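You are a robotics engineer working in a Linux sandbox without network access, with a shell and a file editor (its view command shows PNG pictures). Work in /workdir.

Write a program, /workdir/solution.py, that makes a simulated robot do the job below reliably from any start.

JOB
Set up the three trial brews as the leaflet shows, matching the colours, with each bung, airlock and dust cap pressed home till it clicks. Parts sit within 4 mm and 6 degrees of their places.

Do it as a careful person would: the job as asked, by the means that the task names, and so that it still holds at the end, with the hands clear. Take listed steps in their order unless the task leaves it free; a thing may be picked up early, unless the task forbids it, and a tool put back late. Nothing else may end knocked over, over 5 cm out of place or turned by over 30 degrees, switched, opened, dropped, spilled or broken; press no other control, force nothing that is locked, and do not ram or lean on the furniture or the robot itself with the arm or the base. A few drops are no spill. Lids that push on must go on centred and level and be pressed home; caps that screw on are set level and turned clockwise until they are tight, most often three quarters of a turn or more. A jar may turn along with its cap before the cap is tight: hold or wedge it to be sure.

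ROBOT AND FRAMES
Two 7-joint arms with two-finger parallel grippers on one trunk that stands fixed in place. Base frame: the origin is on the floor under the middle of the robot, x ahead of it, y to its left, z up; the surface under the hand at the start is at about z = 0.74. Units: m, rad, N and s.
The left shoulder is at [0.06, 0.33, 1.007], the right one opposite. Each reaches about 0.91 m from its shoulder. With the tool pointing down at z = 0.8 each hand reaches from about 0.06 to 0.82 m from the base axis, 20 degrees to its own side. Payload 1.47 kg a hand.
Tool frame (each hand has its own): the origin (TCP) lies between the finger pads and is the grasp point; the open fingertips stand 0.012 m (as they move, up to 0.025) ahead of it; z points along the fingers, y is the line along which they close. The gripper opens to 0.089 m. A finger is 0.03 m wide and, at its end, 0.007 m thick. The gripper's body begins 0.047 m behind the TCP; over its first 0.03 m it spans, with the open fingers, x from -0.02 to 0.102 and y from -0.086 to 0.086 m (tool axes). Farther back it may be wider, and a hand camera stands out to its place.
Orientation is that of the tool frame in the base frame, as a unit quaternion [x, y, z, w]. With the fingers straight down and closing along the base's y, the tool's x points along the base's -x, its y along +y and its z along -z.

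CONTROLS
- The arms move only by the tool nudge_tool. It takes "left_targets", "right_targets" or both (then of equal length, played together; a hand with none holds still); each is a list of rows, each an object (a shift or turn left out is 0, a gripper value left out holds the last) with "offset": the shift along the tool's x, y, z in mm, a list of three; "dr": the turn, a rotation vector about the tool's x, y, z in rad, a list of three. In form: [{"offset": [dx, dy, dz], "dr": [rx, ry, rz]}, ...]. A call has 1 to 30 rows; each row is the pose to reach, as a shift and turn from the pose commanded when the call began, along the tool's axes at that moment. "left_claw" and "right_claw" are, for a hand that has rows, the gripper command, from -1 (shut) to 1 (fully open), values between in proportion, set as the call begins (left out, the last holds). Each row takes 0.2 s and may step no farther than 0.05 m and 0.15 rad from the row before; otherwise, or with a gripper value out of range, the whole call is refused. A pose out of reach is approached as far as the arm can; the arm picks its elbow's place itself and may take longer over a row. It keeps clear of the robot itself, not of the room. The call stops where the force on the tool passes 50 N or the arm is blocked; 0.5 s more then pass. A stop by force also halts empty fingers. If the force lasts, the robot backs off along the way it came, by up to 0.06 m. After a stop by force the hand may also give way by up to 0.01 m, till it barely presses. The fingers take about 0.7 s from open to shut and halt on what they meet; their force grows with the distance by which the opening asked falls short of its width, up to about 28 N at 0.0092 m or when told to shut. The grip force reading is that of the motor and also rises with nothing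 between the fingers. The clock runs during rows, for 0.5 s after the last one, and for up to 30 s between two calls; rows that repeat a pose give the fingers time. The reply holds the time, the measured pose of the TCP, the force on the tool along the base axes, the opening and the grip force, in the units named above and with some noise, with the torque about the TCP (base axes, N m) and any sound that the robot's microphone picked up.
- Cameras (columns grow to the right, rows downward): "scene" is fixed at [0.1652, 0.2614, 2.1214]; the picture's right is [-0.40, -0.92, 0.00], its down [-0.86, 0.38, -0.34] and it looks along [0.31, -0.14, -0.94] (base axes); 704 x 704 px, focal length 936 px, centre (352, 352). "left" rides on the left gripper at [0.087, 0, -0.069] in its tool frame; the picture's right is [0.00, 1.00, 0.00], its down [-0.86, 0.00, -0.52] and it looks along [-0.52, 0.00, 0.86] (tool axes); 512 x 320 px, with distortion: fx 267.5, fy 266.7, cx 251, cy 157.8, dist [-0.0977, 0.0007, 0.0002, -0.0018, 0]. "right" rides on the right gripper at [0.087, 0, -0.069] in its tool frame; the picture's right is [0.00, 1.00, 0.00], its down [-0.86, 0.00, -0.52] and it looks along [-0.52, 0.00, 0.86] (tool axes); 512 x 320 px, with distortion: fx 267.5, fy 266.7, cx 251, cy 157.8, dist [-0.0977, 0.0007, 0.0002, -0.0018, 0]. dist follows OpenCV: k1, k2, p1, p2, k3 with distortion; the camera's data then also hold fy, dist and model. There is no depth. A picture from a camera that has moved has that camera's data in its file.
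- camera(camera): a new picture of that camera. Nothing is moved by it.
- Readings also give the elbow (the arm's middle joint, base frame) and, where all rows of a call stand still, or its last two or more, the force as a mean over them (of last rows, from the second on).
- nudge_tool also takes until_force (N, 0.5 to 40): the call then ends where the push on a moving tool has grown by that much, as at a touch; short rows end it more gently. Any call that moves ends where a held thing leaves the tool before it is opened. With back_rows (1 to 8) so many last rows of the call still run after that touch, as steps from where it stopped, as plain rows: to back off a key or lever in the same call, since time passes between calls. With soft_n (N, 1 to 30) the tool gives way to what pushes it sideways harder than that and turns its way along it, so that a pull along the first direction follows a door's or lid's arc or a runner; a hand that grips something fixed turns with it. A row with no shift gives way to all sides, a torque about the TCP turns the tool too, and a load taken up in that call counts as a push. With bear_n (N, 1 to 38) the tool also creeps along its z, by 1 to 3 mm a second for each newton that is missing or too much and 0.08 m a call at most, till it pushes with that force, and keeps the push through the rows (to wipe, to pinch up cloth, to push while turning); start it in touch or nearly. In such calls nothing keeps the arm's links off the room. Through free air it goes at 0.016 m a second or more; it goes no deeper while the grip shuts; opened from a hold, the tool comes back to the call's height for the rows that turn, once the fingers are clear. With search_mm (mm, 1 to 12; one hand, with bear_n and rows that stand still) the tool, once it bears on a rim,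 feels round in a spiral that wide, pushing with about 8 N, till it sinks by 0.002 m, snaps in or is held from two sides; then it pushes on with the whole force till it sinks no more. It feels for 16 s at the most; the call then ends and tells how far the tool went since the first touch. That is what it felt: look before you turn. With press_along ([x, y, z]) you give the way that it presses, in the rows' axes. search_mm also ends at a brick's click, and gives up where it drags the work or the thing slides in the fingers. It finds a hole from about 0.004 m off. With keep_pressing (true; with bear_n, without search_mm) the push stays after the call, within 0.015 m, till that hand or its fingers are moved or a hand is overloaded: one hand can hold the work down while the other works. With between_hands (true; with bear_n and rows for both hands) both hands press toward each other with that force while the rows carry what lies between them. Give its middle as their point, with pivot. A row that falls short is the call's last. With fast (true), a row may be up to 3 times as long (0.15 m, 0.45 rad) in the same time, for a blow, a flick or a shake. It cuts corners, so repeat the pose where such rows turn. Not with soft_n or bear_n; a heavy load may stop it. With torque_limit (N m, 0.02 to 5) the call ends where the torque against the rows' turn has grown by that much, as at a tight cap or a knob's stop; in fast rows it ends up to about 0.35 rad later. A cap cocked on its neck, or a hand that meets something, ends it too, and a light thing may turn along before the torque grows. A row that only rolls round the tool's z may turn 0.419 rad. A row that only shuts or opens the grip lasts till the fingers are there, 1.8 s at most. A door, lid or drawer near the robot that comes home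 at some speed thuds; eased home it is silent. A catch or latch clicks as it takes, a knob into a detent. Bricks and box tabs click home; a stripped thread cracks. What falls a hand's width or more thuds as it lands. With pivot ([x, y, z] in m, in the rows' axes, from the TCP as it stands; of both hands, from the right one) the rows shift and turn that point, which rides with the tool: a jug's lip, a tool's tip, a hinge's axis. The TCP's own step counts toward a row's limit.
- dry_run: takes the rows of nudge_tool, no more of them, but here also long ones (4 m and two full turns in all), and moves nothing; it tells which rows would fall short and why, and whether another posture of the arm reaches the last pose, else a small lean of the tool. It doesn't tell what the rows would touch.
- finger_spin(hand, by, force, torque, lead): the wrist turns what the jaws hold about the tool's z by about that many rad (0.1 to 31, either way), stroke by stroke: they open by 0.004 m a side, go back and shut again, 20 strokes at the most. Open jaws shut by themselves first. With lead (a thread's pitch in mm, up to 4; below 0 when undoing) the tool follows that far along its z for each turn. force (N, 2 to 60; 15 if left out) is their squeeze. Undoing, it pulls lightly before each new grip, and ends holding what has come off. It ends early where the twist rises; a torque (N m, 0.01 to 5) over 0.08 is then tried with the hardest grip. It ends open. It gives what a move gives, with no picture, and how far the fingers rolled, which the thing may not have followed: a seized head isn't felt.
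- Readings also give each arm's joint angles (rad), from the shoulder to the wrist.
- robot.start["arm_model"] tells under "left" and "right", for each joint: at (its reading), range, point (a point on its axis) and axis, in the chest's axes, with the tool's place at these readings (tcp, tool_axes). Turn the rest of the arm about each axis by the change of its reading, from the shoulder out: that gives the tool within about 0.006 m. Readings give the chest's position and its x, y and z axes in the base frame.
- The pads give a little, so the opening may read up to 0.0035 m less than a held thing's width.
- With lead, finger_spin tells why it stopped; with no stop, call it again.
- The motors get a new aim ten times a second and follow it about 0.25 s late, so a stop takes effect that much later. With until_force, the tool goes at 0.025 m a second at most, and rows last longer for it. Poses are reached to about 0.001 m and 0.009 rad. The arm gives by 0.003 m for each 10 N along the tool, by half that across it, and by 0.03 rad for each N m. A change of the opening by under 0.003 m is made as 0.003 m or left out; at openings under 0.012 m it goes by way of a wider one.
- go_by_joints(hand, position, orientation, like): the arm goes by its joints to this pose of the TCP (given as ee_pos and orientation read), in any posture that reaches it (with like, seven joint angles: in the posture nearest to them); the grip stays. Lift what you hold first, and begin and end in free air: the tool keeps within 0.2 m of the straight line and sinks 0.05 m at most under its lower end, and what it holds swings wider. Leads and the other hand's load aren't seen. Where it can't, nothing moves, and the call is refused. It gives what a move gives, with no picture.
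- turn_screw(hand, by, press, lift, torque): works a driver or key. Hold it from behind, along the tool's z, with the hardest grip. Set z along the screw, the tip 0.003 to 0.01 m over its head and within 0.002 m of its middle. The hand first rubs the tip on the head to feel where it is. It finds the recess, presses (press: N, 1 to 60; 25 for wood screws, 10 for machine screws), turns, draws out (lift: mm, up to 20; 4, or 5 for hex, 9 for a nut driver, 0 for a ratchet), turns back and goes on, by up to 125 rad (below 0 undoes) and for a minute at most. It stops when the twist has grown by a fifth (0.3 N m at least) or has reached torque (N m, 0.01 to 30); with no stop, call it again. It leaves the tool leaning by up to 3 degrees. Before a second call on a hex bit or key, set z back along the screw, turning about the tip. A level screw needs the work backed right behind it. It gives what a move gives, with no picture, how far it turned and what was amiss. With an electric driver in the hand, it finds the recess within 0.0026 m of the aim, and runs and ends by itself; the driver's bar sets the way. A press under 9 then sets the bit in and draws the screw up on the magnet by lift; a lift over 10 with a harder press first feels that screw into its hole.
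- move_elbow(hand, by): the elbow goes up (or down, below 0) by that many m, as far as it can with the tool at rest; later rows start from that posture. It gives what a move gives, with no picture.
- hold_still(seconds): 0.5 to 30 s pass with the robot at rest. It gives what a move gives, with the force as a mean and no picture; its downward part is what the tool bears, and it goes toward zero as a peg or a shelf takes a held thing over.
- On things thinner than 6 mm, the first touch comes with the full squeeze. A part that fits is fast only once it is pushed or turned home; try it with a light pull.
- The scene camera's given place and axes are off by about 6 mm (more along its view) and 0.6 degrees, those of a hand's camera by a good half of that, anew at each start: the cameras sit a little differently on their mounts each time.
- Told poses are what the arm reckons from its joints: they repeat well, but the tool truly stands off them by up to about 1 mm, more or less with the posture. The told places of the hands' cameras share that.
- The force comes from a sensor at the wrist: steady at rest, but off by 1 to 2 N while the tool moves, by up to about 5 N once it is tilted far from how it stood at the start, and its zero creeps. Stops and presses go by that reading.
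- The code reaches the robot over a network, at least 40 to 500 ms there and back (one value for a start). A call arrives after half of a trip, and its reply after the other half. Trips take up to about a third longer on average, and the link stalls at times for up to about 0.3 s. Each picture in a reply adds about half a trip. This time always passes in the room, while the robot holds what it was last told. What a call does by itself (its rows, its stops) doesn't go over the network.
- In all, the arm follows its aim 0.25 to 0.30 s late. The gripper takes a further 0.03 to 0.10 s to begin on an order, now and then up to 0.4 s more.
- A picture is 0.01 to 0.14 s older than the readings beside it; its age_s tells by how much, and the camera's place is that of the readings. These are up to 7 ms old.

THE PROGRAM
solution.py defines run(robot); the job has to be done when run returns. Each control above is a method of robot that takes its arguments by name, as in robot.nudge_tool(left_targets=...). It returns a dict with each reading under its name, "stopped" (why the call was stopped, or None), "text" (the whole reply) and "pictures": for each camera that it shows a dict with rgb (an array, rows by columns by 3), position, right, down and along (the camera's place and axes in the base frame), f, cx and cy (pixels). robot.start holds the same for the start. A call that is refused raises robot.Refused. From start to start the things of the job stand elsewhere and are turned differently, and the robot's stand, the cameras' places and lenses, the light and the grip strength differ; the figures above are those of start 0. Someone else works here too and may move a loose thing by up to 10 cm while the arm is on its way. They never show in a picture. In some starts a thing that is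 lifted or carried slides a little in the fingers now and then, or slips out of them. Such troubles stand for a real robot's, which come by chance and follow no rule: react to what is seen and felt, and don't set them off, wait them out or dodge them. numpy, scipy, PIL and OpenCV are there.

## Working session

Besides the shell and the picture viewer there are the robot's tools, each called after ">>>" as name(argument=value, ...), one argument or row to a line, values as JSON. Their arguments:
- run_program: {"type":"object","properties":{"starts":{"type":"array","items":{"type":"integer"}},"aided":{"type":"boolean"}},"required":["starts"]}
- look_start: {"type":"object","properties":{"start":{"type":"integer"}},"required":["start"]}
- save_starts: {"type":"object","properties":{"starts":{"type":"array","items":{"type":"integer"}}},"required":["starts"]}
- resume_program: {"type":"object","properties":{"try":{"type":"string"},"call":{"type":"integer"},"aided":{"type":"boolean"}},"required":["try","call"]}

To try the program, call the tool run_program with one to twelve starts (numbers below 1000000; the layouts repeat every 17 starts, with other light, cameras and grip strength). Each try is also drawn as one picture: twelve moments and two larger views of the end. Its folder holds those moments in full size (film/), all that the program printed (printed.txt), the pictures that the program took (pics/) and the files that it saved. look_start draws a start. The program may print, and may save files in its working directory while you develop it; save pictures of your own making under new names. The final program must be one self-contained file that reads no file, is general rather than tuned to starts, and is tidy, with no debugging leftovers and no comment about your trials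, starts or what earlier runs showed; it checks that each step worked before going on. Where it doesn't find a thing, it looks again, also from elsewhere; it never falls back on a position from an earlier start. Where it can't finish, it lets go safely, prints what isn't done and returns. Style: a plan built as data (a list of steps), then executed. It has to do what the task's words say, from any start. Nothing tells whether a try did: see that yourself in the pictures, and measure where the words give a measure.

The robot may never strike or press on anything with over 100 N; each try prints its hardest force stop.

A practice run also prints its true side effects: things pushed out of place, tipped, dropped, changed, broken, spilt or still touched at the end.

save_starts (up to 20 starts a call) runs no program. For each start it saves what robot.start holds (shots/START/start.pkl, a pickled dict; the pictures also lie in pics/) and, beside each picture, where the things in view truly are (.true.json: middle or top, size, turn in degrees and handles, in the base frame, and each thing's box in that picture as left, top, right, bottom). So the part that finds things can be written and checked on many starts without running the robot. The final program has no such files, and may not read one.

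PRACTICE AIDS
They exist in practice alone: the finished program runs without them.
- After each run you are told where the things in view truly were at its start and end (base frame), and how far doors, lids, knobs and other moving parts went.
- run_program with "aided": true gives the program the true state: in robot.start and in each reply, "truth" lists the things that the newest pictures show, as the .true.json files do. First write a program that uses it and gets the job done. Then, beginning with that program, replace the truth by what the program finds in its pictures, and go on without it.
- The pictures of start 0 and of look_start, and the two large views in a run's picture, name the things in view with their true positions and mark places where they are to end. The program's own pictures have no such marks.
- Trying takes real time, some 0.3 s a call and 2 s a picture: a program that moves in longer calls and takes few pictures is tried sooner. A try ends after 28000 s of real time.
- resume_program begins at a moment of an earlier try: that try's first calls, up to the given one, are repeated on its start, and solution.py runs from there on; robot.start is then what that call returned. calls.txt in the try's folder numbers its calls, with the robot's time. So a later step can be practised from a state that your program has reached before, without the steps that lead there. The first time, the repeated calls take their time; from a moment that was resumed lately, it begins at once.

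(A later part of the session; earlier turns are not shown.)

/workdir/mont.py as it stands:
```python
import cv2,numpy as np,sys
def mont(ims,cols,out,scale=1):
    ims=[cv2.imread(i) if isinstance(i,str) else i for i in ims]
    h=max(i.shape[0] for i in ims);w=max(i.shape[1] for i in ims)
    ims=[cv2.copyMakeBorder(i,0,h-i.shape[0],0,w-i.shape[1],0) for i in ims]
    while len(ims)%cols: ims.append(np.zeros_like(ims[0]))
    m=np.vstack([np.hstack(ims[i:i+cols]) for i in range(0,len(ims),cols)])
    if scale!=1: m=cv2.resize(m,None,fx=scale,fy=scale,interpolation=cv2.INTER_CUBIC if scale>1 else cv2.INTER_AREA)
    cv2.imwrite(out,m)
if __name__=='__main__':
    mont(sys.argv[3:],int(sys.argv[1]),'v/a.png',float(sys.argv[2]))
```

View /workdir/runs/067_start234/film.png

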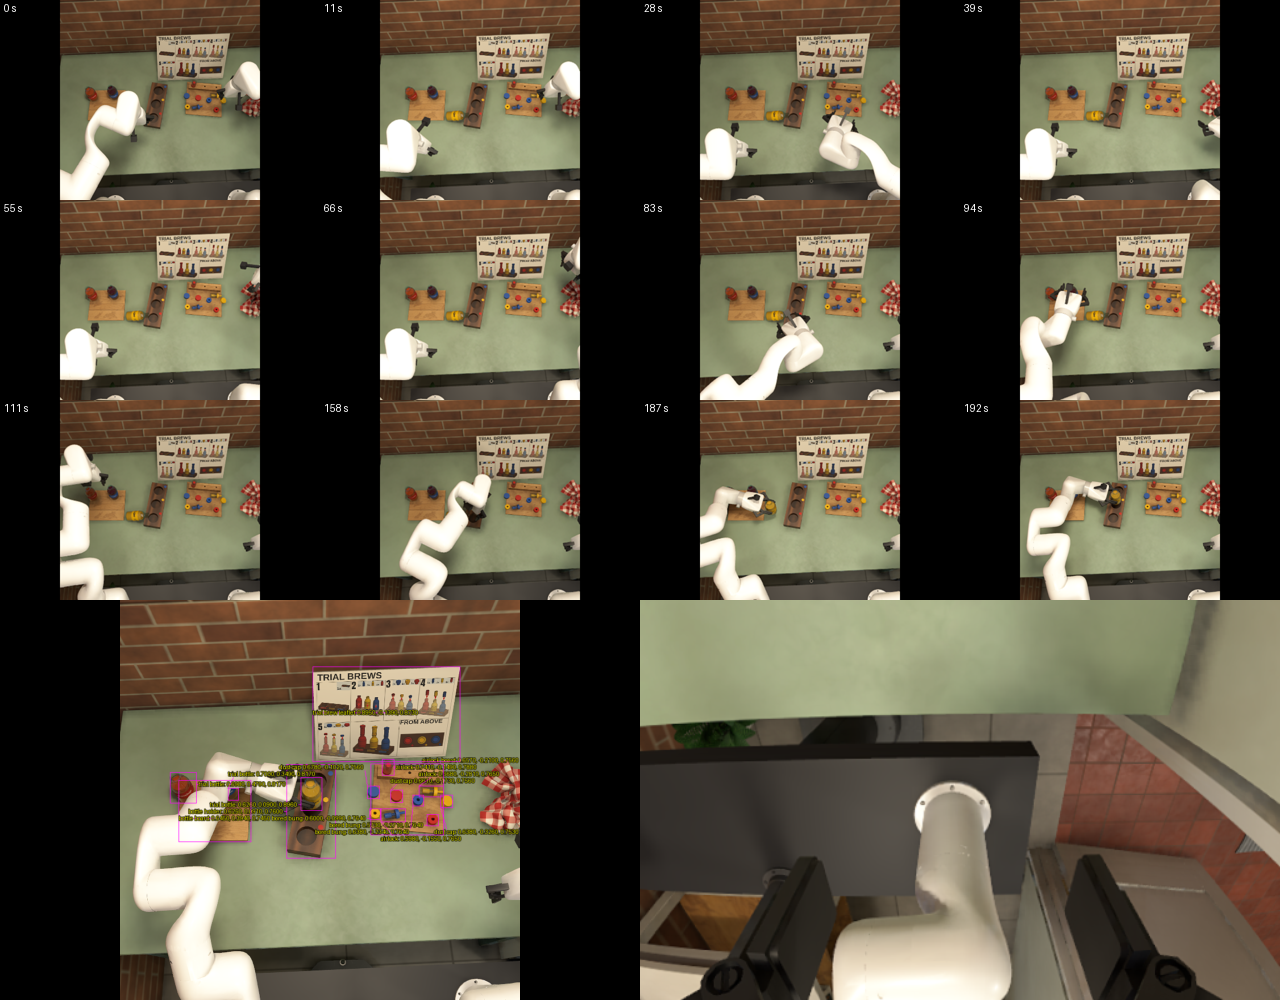

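```bash
cd /workdir && ls *.py *.sh 2>/dev/null | tr '\n' ' '; echo; sed -n 1402,1574p final_F.py
```

```text
br.py build.py c1.py c2.py cv_.py data.py dev_tail.py dev_traces.py dump.py dump2.py e.py e1.py e2.py e3.py e4.py ed.py endpics.py exp1.py exp10_tail.py exp11_tail.py exp2.py exp3_tail.py exp4_tail.py exp5_tail.py exp6_tail.py exp7_tail.py exp8_tail.py exp9_tail.py exp_lib.py ext.py final_A.py final_B.py final_C.py final_D.py final_E.py final_F.py fing.py ho.py ih.py inhand.py lay.py ld.py mock.py model10.py mont.py off.py p1.py p2.py p3.py p4.py p5.py p6.py probe.py probe_look.py probe_tail.py pv.py q.py q10.py q11.py q12.py q13.py q14.py q15.py q16.py q17.py q18.py q19.py q2.py q20.py q21.py q22.py q23.py q24.py q25.py q26.py q27.py q28.py q3.py q30.py q31.py q32.py q33.py q34.py q35.py q36.py q37.py q38.py q39.py q4.py q40.py q41.py q42.py q43.py q5.py q6.py r1.py reg.py replay.py resume_tail.py seq.py sm.py snap.py snap17.py solution.py st.py t.py t2.py t3.py tplan.py tscene.py 
MAST = Box.between((-0.18, -0.03, 0), (-0.12, 0.03, 2.5))           # on the robot's stand, between its arms


class Scene:
    def __init__(self, arms):
        self.bases = [MAST] + [Balls(arm.kinematics.shoulder - np.arange(0, 0.3, 0.05)[:, None] * UP, np.full(6, 0.085))
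                               for arm in arms]
        self.floor = [Box.between((0.15, -1, 0), (1.5, 1, 0.92))]  # until the table has been seen
        self.fixtures = [Box.between((0.85, -1, 0), (1.5, 1, 1.01)), Box.between((-1, 0.55, 0), (2, 2, 2.5)),
                         Box.between((-1, -2, 0), (2, -0.66, 2.5))]
        self.leaflet, self.cloth, self.table, self.holder = [], [], None, None
        self.loose = {}             # by kind and colour
        self.placed = {colour: [] for colour in COLOURS}
        self.doubted = True         # whether the whole table has to be looked at again
        self.spare = 1              # each further search of the whole table is more thorough

    @property
    def filled(self):
        return [colour for colour in COLOURS if self.placed[colour]]

    def brew(self, colour):
        """What stands in a well so far, as one part."""
        return self.holder.content(BREW_WITH[self.placed[colour][-1]], colour)

    def seat(self, kind, colour):
        """A part as it is to end."""
        return Part.standing(kind, colour, self.holder.well(colour) + (BREW_WITH[kind].height - kind.height - BOTTLE.sinks) * UP)

    def parts(self, without=None):
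        """The loose parts and the brews, but for the one that a given part is or belongs to."""
        parts = list(self.loose.values()) + [self.brew(colour) for colour in self.filled]
        return [part for part in parts if not without or part.colour != without.colour or part.distance(without.middle) > 0]

    def furniture(self):
        return self.bases + self.fixtures + self.leaflet + self.cloth + ([self.holder.box()] if self.holder else [])

    def missing(self):
        return [(kind, colour) for kind in KINDS for colour in COLOURS
                if (kind, colour) not in self.loose and kind not in self.placed[colour]]

    def later(self, kind):
        """The scene as it will be when the turn of a kind of part has come."""
        scene, earlier = copy.copy(self), KINDS[:KINDS.index(kind)]
        scene.placed = {colour: list(earlier) for colour in COLOURS}
        scene.loose = {key: part for key, part in self.loose.items() if part.kind not in earlier}
        return scene

    def take_in(self, views):
        """Finds everything anew in views of the whole table. The table is settled once the holder is found on it."""
        table = find_table(views) if self.table is None else self.table
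        holder = find_holder(views, table, self.holder, self.filled)
        self.holder, self.doubted = holder or self.holder, not holder
        if not holder:
            raise Trouble("the holder is not in sight")
        if self.table is None:
            (_, right, _), (back, left, _) = FLOOR_PLAN[table].min(0), FLOOR_PLAN[table].max(0)
            boards = find_boards(views, table)
            self.floor = [Box.between((-0.1, -1.5, 0), (1.5, 1.5, TABLE))] + boards[:2]
            self.fixtures = boards[2:] + [Box.between((back + 0.01, -2, 0), (2, 2, 2.5)),
                                          Box.between((-1, left + 0.03, 0), (2, 2, 2.5)),
                                          Box.between((-1, -2, 0), (2, right - 0.03, 2.5))]
            self.table = table
        self.leaflet = find_leaflet(views) or self.leaflet
        self.loose, known = {}, self.floor[1:] + self.leaflet + [holder.box()]
        self.cloth = find_cloth([masked(view, self.parts()) for view in views], self.table, known) or self.cloth
        self.search(views, spare=self.spare)
        self.spare = min(self.spare + 6, 20)

    def search(self, views, spare=1):
        """Looks in some views for the parts whose place isn't known, at three places for each and some to spare."""
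        cells = FLOOR_PLAN[np.ix_(self.table.any(1), self.table.any(0))]
        solid = self.leaflet + [self.holder.box()]
        for group, colour in itertools.product((KINDS[:1], KINDS[1:]), COLOURS):
            kinds = [kind for kind in group if (kind, colour) in self.missing()]
            if kinds:
                taken = self.floor[1:] + self.furniture() + [part for part in self.parts()
                                                             if part.colour == colour or part.kind.liquid]
                points = sightings(views, colour + " bottle" * kinds[0].liquid, cells, taken, 3 * len(kinds) + spare)
                for part in find_parts(views, kinds, colour, points, solid):
                    self.loose[part.kind, colour] = part

    def of(self, views, part):
        """The views that show a part, without what stands before it."""
        others = [other for other in self.parts(without=part) if norm(other.middle - part.middle) < 0.25]
        return [unblocked(view, part, others) for view in views if showing([view], part.middle) or showing([view], part.top)]

    def review(self, views, wanted):
        """Fits a part and its neighbours to new views, and looks for those that are no longer there."""
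        count = len(self.loose)
        for key, part in list(self.loose.items()):
            near = self.of(views, part) if norm(part.middle - wanted.middle) < 0.16 else []
            if len(near) > (0 if part is wanted else 2):
                starts = [part] + (guesses(near, part.kind, part.colour, part.middle, [])[:2] if part is wanted else [])
                fits = [settled(near, start) for start in starts]
                fit = max(fits, key=lambda fit: credibility(near, fit))
                if credibility(near, fit) > CREDIBLE:
                    self.loose[key] = fit
                elif credibility(near, fit) < ABSENT:
                    del self.loose[key]
        key = wanted.kind, wanted.colour
        if self.loose.get(key) is wanted:
            del self.loose[key]
        if len(self.loose) < count:
            self.search(views)
        if wanted.kind == CAP and key in self.loose:
            self.loose[key] = faced(self.of(views, self.loose[key]), self.loose[key])

    def fit_brew(self, views, brew):
        """A brew as the views show it; None if they don't."""
        near = self.of(views, brew)
        rocking = np.c_[np.eye(3)[:2] * brew.kind.height / 2, np.eye(3)[:2]]
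        fits = [fit_edges(near, brew, np.vstack([0.1 * SLIDING, 0.02 * UNTURNED[2:], lean * rocking]))
                for lean in (0.02, 0.08) if near]
        scores = [credibility(near, fit) - penalty for fit, penalty in zip(fits, (0, 0.12))]
        return fits[np.argmax(scores)] if max(scores, default=0) > CREDIBLE else None

    def follow(self, views, kind, colour):
        """Finds the holder again in close views, and gives what stands below the seat of a part.

        A hand that holds a bottle from the side may get only flat views of the holder."""
        for anew in (False, True):
            holder = (find_holder(views, self.table, self.holder, self.filled) if anew
                      else align_holder(views, self.holder, self.filled))
            if kind == BOTTLE and not holder:
                holder = align_holder(views, self.holder, self.filled, steep=0.2)
            self.holder = holder or self.holder
            brew = None if kind == BOTTLE else self.fit_brew(views, self.holder.content(BELOW[kind], colour))
            if holder and kind == BOTTLE or brew and (holder or anew or brew.lean < 0.06):
                return brew
        raise Trouble(f"the place of the {colour} {kind.name} is not seen")

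    def free_spots(self, count):
        """Places on the table with plenty of room round them."""
        spots = FLOOR_PLAN[ndimage.binary_erosion(self.table, iterations=round(0.1 / CELL))][::7] + TABLE * UP
        scores = (clearance(self.furniture() + self.parts(), spots[:, None] + 0.015 * UP, enough=0.13)
                  + 2 * clearance(self.floor[1:], spots[:, None], enough=0.06)
                  - 0.15 * np.hypot(spots[:, 0] - 0.45, np.abs(spots[:, 1]) - 0.25))
        chosen = []
        for _ in range(count):
            chosen.append(spots[scores.argmax()])
            scores[norm(spots - chosen[-1]) < 0.2] = -np.inf
        return chosen


# ----------------------------------------------------------------------------------------------
# Planning how to take, set down and see a part
# ----------------------------------------------------------------------------------------------
SPINS = pose(turn(circle(24)[:, None] * UP))
OPENINGS = ((0.016, 0.0), (0.008, 0.7))                             # wider than the part, and the cost of that
TOUCHING = 0.0015                                                   # the least room for the hand
HOVER = 0.075                                                       # how far over its goal the hand stops to look
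PRESSING_GAP, DRAWING_GAP = 0.022, 0.004


@dataclass(eq=False)
class Hold:
    tool: np.ndarray        # in the part's frame
    width: float
    use: int
    cost: float
    family: tuple           # holds that differ only by a shift


@dataclass(eq=False)
class Reach:
    """A tool pose, and how an arm gets there: from a posture, straight along a way."""
    arm: Arm
    tool: np.ndarray
    way: np.ndarray         # from the goal back to where it begins
    posture: np.ndarray
    opening: float
    cost: float
    hold: Hold = None
```

```bash
cd /workdir && sed -n 1682,1930p final_F.py
```

```text
def best_of_families(found, count=2):
    chosen = []
    for reach in found:
        if sum(other.hold.family == reach.hold.family for other in chosen) < count:
            chosen.append(reach)
    return chosen


def viewpoints(arm, points, things, blockers, like=None):
    """Postures from which the camera has some points in plain sight, with their costs and the directions of sight.

    Those are best in which the tool is turned like a given pose: the camera then errs as it does on the held part."""
    if arm.held and arm.held.kind.liquid:
        axis = arm.tool[:3, :3] @ arm.held.axis
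        axes = SPINS[:, :3, :3] @ turn(unit(np.cross(axis, UP)) * angle_between(axis, UP)) @ arm.tool[:3, :3]
    else:
        axes = leaning(*grid(circle(12), np.radians((-20, 0, 25, 50, 70))).T)
    middle, eye = points.mean(0), arm.camera.on_tool[:3, 3]
    distance = 0.17 + min(norm(points - middle).max(), 0.07)
    spots = np.array([(0.5, 0.36), (0.25, 0.36), (0.75, 0.36), (0.5, 0.2)])
    sights = arm.camera.sight(spots * arm.camera.shape[::-1]) @ arm.camera.on_tool[:3, :3].T
    targets = np.vstack([eye + far * sights for far in distance + np.array((0, 0.06, 0.12))])
    tools = pose(axes[:, None], middle - np.einsum("aij,tj->ati", axes, targets)).reshape(-1, 4, 4)
    slant = angle_between(middle - apply(tools, eye), -UP)
    costs = 3 * (slant - 0.7) ** 2 + np.where(slant > 1.1, np.inf, 0)
    if like is not None:
        across = unit(like[:3, 1] * (1, 1, 0))
        shifts = grid(np.arange(-3, 4) * 0.03, np.arange(-3, 4) * 0.04, np.arange(-2, 3) * 0.035)
        tools = np.concatenate([tools, shifted(like, shifts @ np.array([across, np.cross(UP, across), UP]))])
        costs = np.r_[costs + 3, 4 * norm(shifts)]
    view, eyes = arm.view(), apply(tools, eye)
    view = masked(view, [arm.held.moved(view.tool)] if arm.held else [])
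    seen = sample(cv2.erode(view.open, np.ones((15, 15)), borderValue=0), view.project(apply(view.tool @ np.linalg.inv(tools), points)))
    usable = np.flatnonzero(np.isfinite(costs) & (seen.mean(1) > 0.4))
    if not len(usable):
        return np.zeros((0, 7)), np.zeros(0), np.zeros((0, 3))
    lines = points[:, None] + (eyes[usable, None, None] - points[:, None]) * np.linspace(0.1, 0.7, 7)[:, None]
    seen = seen[usable] * (clearance(blockers, lines, enough=0.004) > 0.002)
    postures, strain = arm.kinematics.solve(tools[usable], 2)
    rays = middle - eyes[usable]
    costs = costs[usable] + strain + 8 * (norm(rays) - distance) + 5 * (1 - seen.mean(1))
    usable = np.flatnonzero(costs < 10)
    usable = usable[arm.room(postures[usable], things)[1] > 0.02] if len(usable) else usable
    return postures[usable], costs[usable], unit(rays[usable])


# ----------------------------------------------------------------------------------------------
# The job
# ----------------------------------------------------------------------------------------------
SURVEY = ((0.44, -0.13, -30, 50), (0.43, -0.34, 30, 50), (0.62, -0.24, 0, 40), (0.64, -0.32, 60, 5), (0.70, -0.45, -60, 5))
SURVEY_HEIGHT = 1.16        # of the camera; above: its x and y and the tool's azimuth and lean, for the right hand
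HOPS = np.vstack([np.zeros(3), 0.0018 * heading(circle(6)[[0, 3, 1, 4, 2, 5]]), 0.0036 * heading(circle(10))])
TOUCH_FORCE, PROBE_FORCE, STROKE_FORCE, HELD_FORCE, PRESS_FORCE = 4, 6, 12, 30, 40
BOTTLE_WEIGHT = 3.9
COCKED = 0.3                # the lean from which a part in its seat is righted before it is pressed
LAID_FROM = 0.008           # how far the fingertips may stand below a small part that is laid down
STROKE = 0.06               # of the fingertips over a part that they draw into the open
EASY, BEARABLE = 4.5, 6     # costs of carrying a part


@dataclass(eq=False)
class Carry:
    """How to take a part and where to bring it: to its seat, or else to one of some frames on the table."""
    cost: float
    pick: Reach = None
    rests: np.ndarray = None


class Job:
    def __init__(self, robot):
        readings = dict(robot.start)
        self.arms = [Arm(robot, readings, hand) for hand in HANDS]
        self.scene = Scene(self.arms)
        self.calibration = Calibration([arm.camera for arm in self.arms])
        self.first_views = [arm.view() for arm in self.arms]
        self.random = np.random.default_rng(0)
        self.home = set()           # the kinds and colours of the parts that are home
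        self.missed = []            # where the fingertips were to be in grips that failed

    # -- Moving about and looking

    def other(self, arm):
        return self.arms[1 - self.arms.index(arm)]

    def nearer(self, point):
        return min(self.arms, key=lambda arm: norm(arm.kinematics.shoulder - point))

    def things(self, arm, without=None):
        """What an arm has to keep clear of while the other is parked, apart from the floor."""
        other = self.other(arm)
        return self.scene.furniture() + self.scene.parts(without) + [other.body(other.parked)]

    def park(self, arm):
        other = self.other(arm)
        arm.travel(arm.parked, self.scene.floor + self.scene.furniture() + self.scene.parts() + [other.body(other.posture)])

    def send(self, arm, posture):
        self.park(self.other(arm))
        arm.travel(posture, self.things(arm) + self.scene.floor)

    def survey(self):
        """Looks over the whole table with both hands; each further time from other places, and from further in if a wall is close."""
        views, self.first_views = self.first_views, []
        scatter = 0 if views else np.array([0.05, 0.07, 25, 8])
        for arm, side in zip(self.arms[::-1], (1, -1)):
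            arm.jaws(WIDE_OPEN)
            for spot in SURVEY:
                for share in np.linspace(0, 1, 4):
                    x, y, azimuth, lean = spot + (1 - share) * scatter * self.random.normal(size=4) + (0, 0.09 * share, 0, 0)
                    axes = leaning(side * np.radians(azimuth), np.radians(lean))
                    tool = pose(axes, (x, side * y, SURVEY_HEIGHT) - axes @ arm.camera.on_tool[:3, 3])
                    postures, strain = arm.kinematics.solve(tool[None])
                    if np.isfinite(strain[0]) and arm.room(postures, self.things(arm) + self.scene.floor)[1][0] > 0.02:
                        with contextlib.suppress(NoWay):
                            self.send(arm, postures[0])
                            views.append(arm.look())
                            break
        if len(views) < 2:
            raise Trouble("there is no way to look over the table")
        if self.scene.table is None:
            for view in views:
                self.calibration.add(view)
            self.calibration.solve()
            tune(views)
        self.scene.take_in(views)

    def inspect(self, arm, part, count, points=None, like=None):
        """Close views of a part, or of some points near it, from several sides."""
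        blockers = self.scene.furniture() + self.scene.parts(without=part)
        postures, costs, sights = viewpoints(arm, part.hull() if points is None else points,
                                             self.things(arm) + self.scene.floor, blockers, like)
        views = []
        while len(views) < count and np.isfinite(costs).any():
            best = np.argmin(costs + 0.3 * norm(postures - arm.posture))
            costs[best] = np.inf
            with contextlib.suppress(NoWay):
                self.send(arm, postures[best])
                views.append(self.look_past(arm))
                costs += 3 * ramp(angle_between(sights, sights[best]), 1.1, 0)
        if not views:
            raise Trouble(f"there is no way to look at the {part}")
        return views

    def look_past(self, arm):
        """A view without what the hand holds; from it, the place of that in the fingers is measured."""
        view = arm.look()
        if arm.held:
            held = fit_in_hand(view, arm.held)
            if credibility([view], held.moved(view.tool)) < ABSENT:
                raise Slip(f"the {held} is not seen in the fingers")
            arm.held, view = held, masked(view, [held.moved(view.tool)])
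        self.calibration.add(view)
        return view

    def watch(self, arm, views, kind, colour):
        """Views of a seat, and what they show below it. Where the given ones don't show that, it looks over the whole holder."""
        with contextlib.suppress(Trouble):
            return views, self.scene.follow(views, kind, colour)
        points = np.array([self.scene.holder.dot(own).top + 0.003 * UP for own in COLOURS]
                          + [self.scene.seat(BOTTLE, own).top for own in COLOURS])
        doubted, self.scene.doubted = self.scene.doubted, True
        views = self.inspect(arm, self.scene.seat(BOTTLE, colour), 3, points)
        below = self.scene.follow(views, kind, colour)
        self.scene.doubted = doubted
        return views, below

    def examine(self, arm, kind, colour):
        """The uppermost part of a brew as close views show it. If it isn't there, it counts as lost."""
        views, below = self.watch(arm, self.inspect(arm, self.scene.brew(colour), 3), kind, colour)
        if below:
            part = Part.standing(kind, colour, below.top - 0.7 * kind.sinks * below.axis, below.axis)
            near = self.scene.of(views, part)
            rocking = np.c_[np.eye(3)[:2] * 0.35 * kind.height, np.eye(3)[:2]]
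            cocked = fit_outline(near, part, np.vstack([0.05 * SLIDING, 0.15 * UNTURNED[2:], 0.3 * rocking]))
            fits = [fit_edges(near, start, np.diag([0.0015, 0.0015, rise, 0.08, 0.08, 0.08])[:5])
                    for start, rise in ((part, 0.004), (cocked, 0.001))]
            deepest = below.top[2] - kind.sinks - 0.005
            scores = [(credibility(near, fit) - penalty) * (fit.foot[2] > deepest) for fit, penalty in zip(fits, (0, 0.04))]
            part = fits[np.argmax(scores)] if max(scores) > CREDIBLE else None
        else:
            part = self.scene.fit_brew(views, self.scene.brew(colour))
        return part or self.lose(kind, colour)

    def lose(self, kind, colour):
        """Notes that a part is not in its seat."""
        self.scene.placed[colour].remove(kind)
        self.home.discard((kind, colour))
        raise Trouble(f"the {colour} {kind.name} was not found")

    # -- Choosing how to carry a part

    def beneath(self, colour):
        return [self.scene.brew(colour)] if self.scene.placed[colour] else []

    def puts(self, arm, options, goals, close, carried=None):
        things = [thing for thing in self.things(arm, without=carried)
                  if not any(isinstance(thing, Part) and overlap(thing, near) for near in close)]
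        return reaches(arm, goals, options, things, self.scene.floor, close)

    def choose(self, part, viewer, rests=None):
        """The best way to carry a part to its seat, or to one of some frames; the hand that has seen it is preferred."""
        uses = [FOR_ALL] + [FOR_UPRIGHT] * int(part.lean < 0.2) + [FOR_SHIFTING] * (rests is not None)
        options = [hold for hold in holds(part.kind) if hold.use in uses]
        goals, close = (self.scene.seat(part.kind, part.colour).frame @ SPINS, self.beneath(part.colour)) if rests is None else (rests, [])
        carries = [Carry(np.inf)]
        for arm in self.arms:
            picks = reaches(arm, part.frame @ SPINS, options, self.things(arm, without=part), self.scene.floor, [part],
                            shunned=self.missed)
            picks = {pick.hold: pick for pick in best_of_families(picks)}
            carries += [Carry(picks[put.hold].cost + put.cost - put.hold.cost - (arm is viewer), picks[put.hold], rests)
                        for put in self.puts(arm, list(picks), goals, close, part)]
        return min(carries, key=lambda carry: carry.cost + self.random.normal(0, 0.05))

    def resting_frames(self, kind, leans):
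        """Frames of a part at some leans on free spots of the table."""
        parts = [Part(kind, "", np.zeros(3), axis) for lean in leans
                 for axis in heading(np.pi + np.radians((0, -30, 30, -60, 60, -90, 90)) if lean else [0]) * np.sin(lean) + UP * np.cos(lean)]
        return np.concatenate([shifted(part.frame, spot + (LAID_FROM * (kind != BOTTLE) - part.lowest) * UP) @ SPINS
                               for spot in self.scene.free_spots(2) for part in parts])

    def detour(self, part, viewer):
        """The best way to carry a part to a free spot. Standing is preferred, as it is then the easiest to seat."""
        carries = {lean: self.choose(part, viewer, self.resting_frames(part.kind, [lean])) for lean in part.kind.rests}
        return carries[min(carries, key=lambda lean: carries[lean].cost + 2 * lean)]

    def prepare(self, kind, colour, bearable):
        """A part, close views of it by the hand that is to take it, and the way to carry it.

        It goes by way of the table where the cost of the straight way is more than bearable."""
        self.calibration.solve()
        viewer = views = None
        for _ in range(6):
            if (kind, colour) not in self.scene.loose:
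                raise Trouble(f"the {colour} {kind.name} is no longer where it was")
            part = self.scene.loose[kind, colour]
            carry = self.choose(part, viewer) if bearable else Carry(np.inf)
            if carry.cost > bearable:
                detour = self.detour(part, viewer)
                carry = detour if detour.cost + 2 < carry.cost else carry
            if viewer and (not carry.pick or carry.pick.arm is viewer):
                return part, views, carry
            viewer = carry.pick.arm if carry.pick else self.nearer(part.middle)
            views = self.inspect(viewer, part, 3)
            self.scene.review(views, part)
            now = self.scene.loose.get((kind, colour))
            viewer = viewer if now and norm(now.middle - part.middle) < 0.02 else None
        raise Trouble(f"the {colour} {kind.name} is not seen clearly")
```

```bash
cd /workdir && sed -n 2160,2310p final_F.py; ls -d */ ; cat build.py 2>/dev/null | head -60
```

```text
        frames = leant @ level([(*seat.foot[:2], azimuth + side * np.pi / 2) for side in (-1, 1)], seat.foot[2] + proud)
        options = [hold for hold in holds(part.kind) if hold.use == FOR_ALL]
        reach = self.reach_top(self.scene.brew(part.colour), frames, options, 0.016)[0]
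        arm, righted = reach.arm, np.linalg.inv(leant) @ reach.tool
        arm.jaws(reach.opening)
        self.send(arm, reach.posture)
        if not arm.line(reach.tool, until_force=TOUCH_FORCE):
            arm.jaws(0)
            arm.line(righted, step=0.002)
            reach.way = HOVER * UP
            if self.push(arm, shifted(righted, -proud * UP), HELD_FORCE):
                self.home.add(key)
        self.let_go(reach)

    def press(self, kind, colour):
        """Presses a part home from above with the fingertips. One that is cocked is righted."""
        seat = self.scene.seat(kind, colour)
        reach = self.reach_top(self.scene.brew(colour), pose(position=seat.top) @ SPINS, presses(45, PRESSING_GAP), 0.0)[0]
        arm, part = reach.arm, self.examine(reach.arm, kind, colour)
        if part.lean < COCKED:
            seated = shifted(reach.tool, (part.top - seat.top) * (1, 1, 0))
            arm.jaws(PRESSING_GAP)
            self.send(arm, reach.posture)
            arm.move(shifted(seated, (kind.sinks + 0.008) * UP))
            clicks = arm.clicks
            felt = arm.line(shifted(seated, -0.007 * UP), step=0.004, until_force=PROBE_FORCE)
            if felt and arm.clicks == clicks:
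                self.push(arm, seated, PRESS_FORCE)
            arm.rise(reach.way)
            if arm.clicks > clicks:
                return
            if not felt:
                self.lose(kind, colour)
            part = self.examine(arm, kind, colour)
        if part.top[2] > seat.top[2] + 0.0015 or part.lean > 0.1:
            self.straighten(part)
            if (kind, colour) not in self.home:
                raise Trouble(f"the {seat} has not clicked")

    # -- The steps

    def fetch(self):
        """Brings parts that the brews may shut in to free spots; twice over, as one may be in the way of another."""
        if self.scene.doubted:
            self.survey()
        for _, kind, colour in itertools.product(range(2), KINDS[1:], COLOURS):
            if (kind, colour) in self.scene.loose and self.urgent(self.scene.loose[kind, colour]):
                self.shift(kind, colour)

    def fit(self, kind, colour):
        """Brings a part to its seat and sees that it is home. One that isn't on the table may have fallen into its seat."""
        if self.scene.doubted or (kind, colour) in self.scene.missing():
            self.survey()
        if (kind, colour) in self.scene.loose:
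            self.place(kind, colour)
        if kind not in self.scene.placed[colour]:
            self.scene.placed[colour].append(kind)
        if (kind, colour) not in self.home:
            if kind == BOTTLE:
                self.examine(self.nearer(self.scene.holder.well(colour)), kind, colour)
            else:
                self.press(kind, colour)
            self.home.add((kind, colour))

    def check(self, kind, colour):
        """Sees that a brew stands complete and upright, up to its last part."""
        if self.scene.doubted:
            self.survey()
        part = self.examine(self.nearer(self.scene.holder.well(colour)), kind, colour)
        off = part.top - self.scene.seat(kind, colour).top
        if norm(off[:2]) > 0.0035:
            self.straighten(part)
            raise Trouble(f"the {colour} brew leans")
        if off[2] > 0.003:
            self.home.discard((kind, colour))
            raise Trouble(f"the {colour} {kind.name} is not home")

    def clear(self):
        """Takes the hands away from the work."""
        for arm in self.arms:
            self.park(arm)

    def recover(self):
        """Backs off from whatever is close, and lays down what is held."""
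        for arm in self.arms:
            with contextlib.suppress(*FAULTS):
                if arm.room(arm.posture, self.scene.floor + self.scene.furniture() + self.scene.parts())[1][0] < 0.025:
                    arm.rise(0.05 * UP)
            rests = arm.held.kind.rests if arm.held else ()
            for leans in (rests[:1], rests, (0, np.pi / 3), (0, np.pi / 3, np.pi)):
                with contextlib.suppress(*FAULTS):
                    if arm.held:
                        self.set_aside(arm, self.resting_frames(arm.held.kind, leans))
            if arm.held:
                with contextlib.suppress(*FAULTS):
                    arm.line(shifted(arm.tool, (TABLE - arm.tool[2, 3]) * UP), until_force=TOUCH_FORCE)
                    arm.held = None
                    arm.jaws(arm.gap + 0.015)
                    arm.rise(HOVER * UP)
        self.scene.doubted |= bool(self.scene.missing())


# ----------------------------------------------------------------------------------------------
# The plan. As on the leaflet: all bottles, all bungs, all airlocks, all dust caps.
# ----------------------------------------------------------------------------------------------
TRIES = 8


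@dataclass(frozen=True)
class Step:
    stage: int              # the steps of one stage may be taken in any order
    words: str
    action: object
    part: tuple = ()        # its kind and colour
    needed: bool = True


PLAN = ([Step(0, "look over the table", Job.survey),
         Step(1, "bring far parts within easy reach", Job.fetch, needed=False)]
        + [Step(stage, f"seat the {colour} {kind.name}", Job.fit, (kind, colour))
           for stage, kind in enumerate(KINDS, 2) for colour in COLOURS]
        + [Step(6, f"check the {colour} brew", Job.check, (CAP, colour)) for colour in COLOURS]
        + [Step(7, "take the hands away", Job.clear)])


def run(robot):
    job, done, troubles = Job(robot), set(), {step: [] for step in PLAN}

    def due(step):
        """Whether a step is still to be tried, and all that it builds on is done."""
        earlier = [other for other in PLAN if other.needed and other.stage < step.stage and other.part[1:] in ((), step.part[1:])]
        return step not in done and len(troubles[step]) < TRIES and (step is PLAN[-1] or done.issuperset(earlier))

    def order(step):
        """Within a stage, parts that lie come first: the hand needs the most room to seat them."""
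        return step.stage, len(troubles[step]) // 2, -getattr(job.scene.loose.get(step.part), "lean", 0)

    while any(map(due, PLAN)):
        step = min(filter(due, PLAN), key=order)
        try:
            step.action(job, *step.part)
            done.add(step)
        except FAULTS as trouble:
            print(f"Setback in trying to {step.words}: {trouble}")
            troubles[step].append(str(trouble))
            job.recover()
            done = {other for other in done if not other.part or other.part in job.home}
    for step in PLAN:
        if step.needed and step not in done:
            print(f"Not done: {step.words}", *troubles[step][-1:], sep="; ")
mock/
pics/
runs/
shots/
src/
src_026/
src_028/
src_031/
src_038/
src_052/
src_057/
src_066/
start0/
v/
import glob,sys
s='\n\n'.join(open(f).read().strip('\n')+'\n' for f in sorted(glob.glob('src/*.py')))
if 'dev' in sys.argv: s+=open('dev_tail.py').read().replace('exec(DEV_TRACES)',open('dev_traces.py').read())
open('solution.py','w').write(s);compile(s,'solution.py','exec');print(len(s.split('\n')),'lines')
```

```bash
cd /workdir && cat replay.py; echo ------; cat dev_tail.py; echo ------; cat dev_traces.py; echo -----; cat runs/066_start234/pics/112_left.json; ls src; diff -r src src_066 && echo src_same; ls -t *.py | head -12
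```

```text
# usage: exec(open('replay.py').read()); job=replay('runs/014_start10', stop, own=True)  -> runs till call number `stop`, namespace G
import pickle,glob,sys,time,cv2,numpy as np,io,contextlib
from mont import mont
class Stop(BaseException): pass
def records(d):
    f=open(d+'/rec.pkl','rb');out=[]
    while True:
        try: out.append(pickle.load(f))
        except Exception: return out
class Replayer:
    class Refused(Exception): pass
    def __init__(s,d,stop):
        s.d,s.stop,s.n,s.i=d,stop,0,0;s.rec=records(d);s.start=s.fill(s.rec[0][2]);s.files=sorted(glob.glob(d+'/pics/*.png'),key=lambda f:int(f.split('/')[-1].split('_')[0]))[3:]
    def fill(s,r):
        for h,p in r['pictures'].items(): p['rgb']=cv2.imread(f'{s.d}/pics/000_{h}.png' if s.i==0 else s.files.pop(0))[...,::-1].copy()
        return r
    def __getattr__(s,name):
        def call(**kw):
            s.i+=1
            if s.n>=s.stop or s.i>=len(s.rec): raise Stop()
            nm,k,r=s.rec[s.i]
            if nm!=name: print('DIVERGED at',s.n,nm,name);raise Stop()
            if isinstance(r,str): raise s.Refused(r)
            s.n+=1;return s.fill(r)
        return call
def replay(d,stop=10**9,own=True,quiet=True,patch=None):
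    G=globals()
    if own: exec(compile(open(d+'/solution.py').read(),d+'/solution.py','exec'),G)
    else: exec(compile(open('solution.py').read(),'solution.py','exec'),G)
    if patch: patch()
    try:
        with contextlib.redirect_stdout(io.StringIO()) if quiet else contextlib.nullcontext(): G['run'](Replayer(d,stop),record=False)
    except Stop as e:
        G['FRAMES']={};tb=e.__traceback__
        while tb: G['FRAMES'][tb.tb_frame.f_code.co_name]=dict(tb.tb_frame.f_locals);tb=tb.tb_next
    Dev.out=sys.stdout
    return Dev.job
src=open('data.py').read();exec(src[src.index('def overlay'):src.index('def close0')]);exec(src[src.index('def eov'):])
------


# ---- dev only
import time, pickle, sys, traceback, os, functools
np.set_printoptions(suppress=True, linewidth=200, precision=3)
TRUE_NAME = {"bottle": "trial bottle", "bung": "bored bung", "airlock": "airlock", "dust cap": "dust cap"}
class Dev:
    out = None; depth = 0; truth = {}; clock = 0; job = None; n = 0; fresh = []; pics = 0
def log(*a):
    print(f"{Dev.n:4d} {Dev.clock:5.0f} " + " " * Dev.depth + " ".join(str(x) for x in a), file=Dev.out, flush=True)
def mm(v): return np.round(1000 * np.asarray(v), 1).tolist()
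def versus(part, fresh=False):
    s = f"{part} at {np.round(part.middle, 3).tolist()} lean {np.degrees(part.lean):.1f} az {np.degrees(np.arctan2(part.axis[1], part.axis[0])):.0f}"
    ts = [t for t in (Dev.fresh if fresh else [t for ts in Dev.truth.values() for t in ts]) if t["name"] == TRUE_NAME.get(part.kind.name)]
    if ts:
        t = min(ts, key=lambda t: norm(part.middle - t["centre"]))
        s += f" | ERR {mm(part.middle - t['centre'])} tilt {t['tilt']}"
    return s
def describe(r):
    if r is None: return None
    T = r.tool
    fam = tuple(x if isinstance(x, (str, int)) else round(float(x), 3) for x in r.hold.family)
    return f"{r.arm.hand[0]} fam{fam} c{r.cost:.1f}(h{r.hold.cost:.1f}) lean{np.degrees(angle_between(T[:3,2],-UP)):.0f} az{np.degrees(np.arctan2(T[1,2],T[0,2])):.0f} op{r.opening*1000:.0f}"
class Proxy:
    def __init__(s, robot, record=True):
        s.robot, s.start, s.Refused = robot, robot.start, robot.Refused
        s.rec = open("rec.pkl", "wb") if record else None
        s.calls = open("calls.log" if record else os.devnull, "w")
        s.keep(("start", {}, robot.start))
    def keep(s, item):
        name, kw, r = item
        if isinstance(r, dict):
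            Dev.clock = r.get("clock", Dev.clock)
            if r.get("truth"):
                Dev.fresh = r["truth"]
                for t in r["truth"]:
                    old = [o for o in Dev.truth.get(t["name"], []) if norm(np.array(o["centre"]) - t["centre"]) > 0.012]
                    Dev.truth[t["name"]] = old + [t]
            r = dict(r, pictures={h: {k: v for k, v in p.items() if k != "rgb"} for h, p in (r.get("pictures") or {}).items()})
        if s.rec: pickle.dump((name, kw, r), s.rec); s.rec.flush()
    def __getattr__(s, name):
        def call(**kw):
            try:
                r = getattr(s.robot, name)(**kw)
            except s.Refused as e:
                s.keep((name, kw, str(e))); print("REFUSED", name, e, file=s.calls); raise
            Dev.n += 1
            s.keep((name, kw, r))
            h = kw.get("hand") or ("left" if "left_targets" in kw else "right")
            if name not in ("camera", "hold_still"):
                rows = kw.get(h + "_targets")
                brief = {k: v for k, v in kw.items() if k not in ("hand", "like", "orientation", "position", h + "_targets", "press_along")}
                line = f"{name} {h} {len(rows) if rows else ''} {np.round(rows[-1]['offset'], 1).tolist() if rows else ''} {brief} -> {r[h + '_ee_pos']} F{r[h + '_force']} M{r[h + '_ft_torque']} gap {r[h + '_finger_gap']} {r['stopped'] or ''} {r.get('heard') or ''}"
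                print(Dev.n, Dev.clock, line, file=s.calls, flush=True)
                if r.get("heard") or (r["stopped"] and "until_force" not in kw): log("!", r["stopped"] or "", r.get("heard") or "")
            return r
        return call
def trace(cls, name, before=None, after=None):
    inner = getattr(cls, name, None)
    if inner is None: return
    @functools.wraps(inner)
    def outer(self, *a, **k):
        if before: log(name, before(self, *a, **k)); Dev.depth += 1
        try:
            r = inner(self, *a, **k)
        except Trouble as e:
            if not getattr(e, "logged", 0): log("TROUBLE in", name, ":", e); e.logged = 1
            raise
        finally:
            if before: Dev.depth -= 1
        if after:
            text = after(self, r, *a, **k)
            if text: log("=", name, text)
        return r
    setattr(cls, name, outer)
exec(DEV_TRACES)
real_run = run
def run(robot, record=True):
    Dev.out = open("log.txt", "w") if record else sys.stdout
    t0 = time.process_time()
    try:
        real_run(Proxy(robot, record))
    except Exception:
        log("CRASH", traceback.format_exc()); print("CRASH", traceback.format_exc()[-300:])
        if not record: raise
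    import resource
    log("END cpu", round(time.process_time() - t0), "MB", resource.getrusage(resource.RUSAGE_SELF).ru_maxrss // 1024)
------
trace(Job, "survey", lambda s: setattr(Dev, "job", s) or "", lambda s, r: f"missing {[(k.name, c) for k, c in s.scene.missing()]} cam {[mm(a.camera.error) for a in s.arms]}")
trace(Job, "place", lambda s, k, c: f"{c} {k.name}")
trace(Job, "press", lambda s, k, c: f"{c} {k.name}")
trace(Job, "make_room", lambda s, p: f"{p}")
trace(Job, "prepare", None, lambda s, r, *a, **k: versus(r[0]) + f" cred {credibility(s.scene.of(r[1], r[0]), r[0]):.2f} {'DETOUR' if r[2].rests is not None else ''} {r[2].cost:.1f} {describe(r[2].pick)}")
trace(Job, "take", None, lambda s, r, p, v, reach: f"gap {reach.arm.gap:.4f} in hand {mm(reach.arm.held.middle)} {reach.arm.held.axis}")
trace(Job, "look_past", None, lambda s, r, arm: arm.held and versus(arm.held.moved(r.tool), True) + f" in hand {mm(arm.held.middle)} {arm.held.axis} gap {arm.gap}")
trace(Job, "check", lambda s, k, c: c)
trace(Job, "replan", None, lambda s, r, *a: describe(r))
trace(Job, "examine", None, lambda s, r, *a: versus(r) if r else "NOT THERE")
trace(Scene, "fit_brew", None, lambda s, r, v, c: r and versus(Part.standing(BOTTLE, c.colour, r.foot, r.axis)) + f" cred {credibility(s.of(v, r), r):.2f}" or "NOT SEEN")
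trace(Job, "probe", None, lambda s, r, arm, seated, k: f"{1000 * r:.1f} off {mm(arm.tool[:3, 3] - seated[:3, 3])[:2]} F {arm.read('force')}")
trace(Job, "push", None, lambda s, r, arm, seated, f: f"off {mm(arm.tool[:3, 3] - seated[:3, 3])} F {arm.read('force')} clicked {r}")
trace(Job, "shift", lambda s, k, c: f"{c} {k.name}")
trace(Job, "straighten", lambda s, p: versus(p))
trace(Job, "set_aside", lambda s, *a: "")
trace(Job, "recover", lambda s, *a: "" if isinstance(sys.exc_info()[1], Trouble) else "CRASH " + traceback.format_exc())
trace(Job, "insert"); trace(Job, "fit")
trace(Arm, "travel")
trace(Calibration, "solve", None, lambda s, r: f"{len(s.features)} views {[mm(c.error) for c in s.cameras]}")
PLAN[:] = [replace(step, action=getattr(Job, step.action.__name__)) for step in PLAN]
trace(Job, "draw_out", lambda s, p: versus(p))
trace(Job, "reach_top", None, lambda s, r, *a: [describe(x) for x in r[:3]])
trace(Job, "set_in", None, lambda s, r, arm, *a: f"stays {r} F {arm.force}")
-----
{"position": [0.7006, 0.451, 1.1604], "right": [0.8662, -0.4996, 0.0024], "down": [-0.4498, -0.7777, 0.4393], "along": [-0.2176, -0.3815, -0.8984], "f": 267.5, "cx": 251.0, "cy": 157.8, "fy": 266.7, "dist": [-0.0977, 0.0007, 0.0002, -0.0018, 0], "model": "radial", "age_s": 0.134}a_geom.py
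b_kinds.py
c_kin.py
d_view.py
e_fit.py
f_find.py
g_parts.py
h_arm.py
i_scene.py
j_plan.py
k_job.py
src_same
solution.py
probe_look.py
final_F.py
ext.py
reg.py
q43.py
q42.py
q41.py
off.py
final_E.py
exp11_tail.py
exp10_tail.py
```

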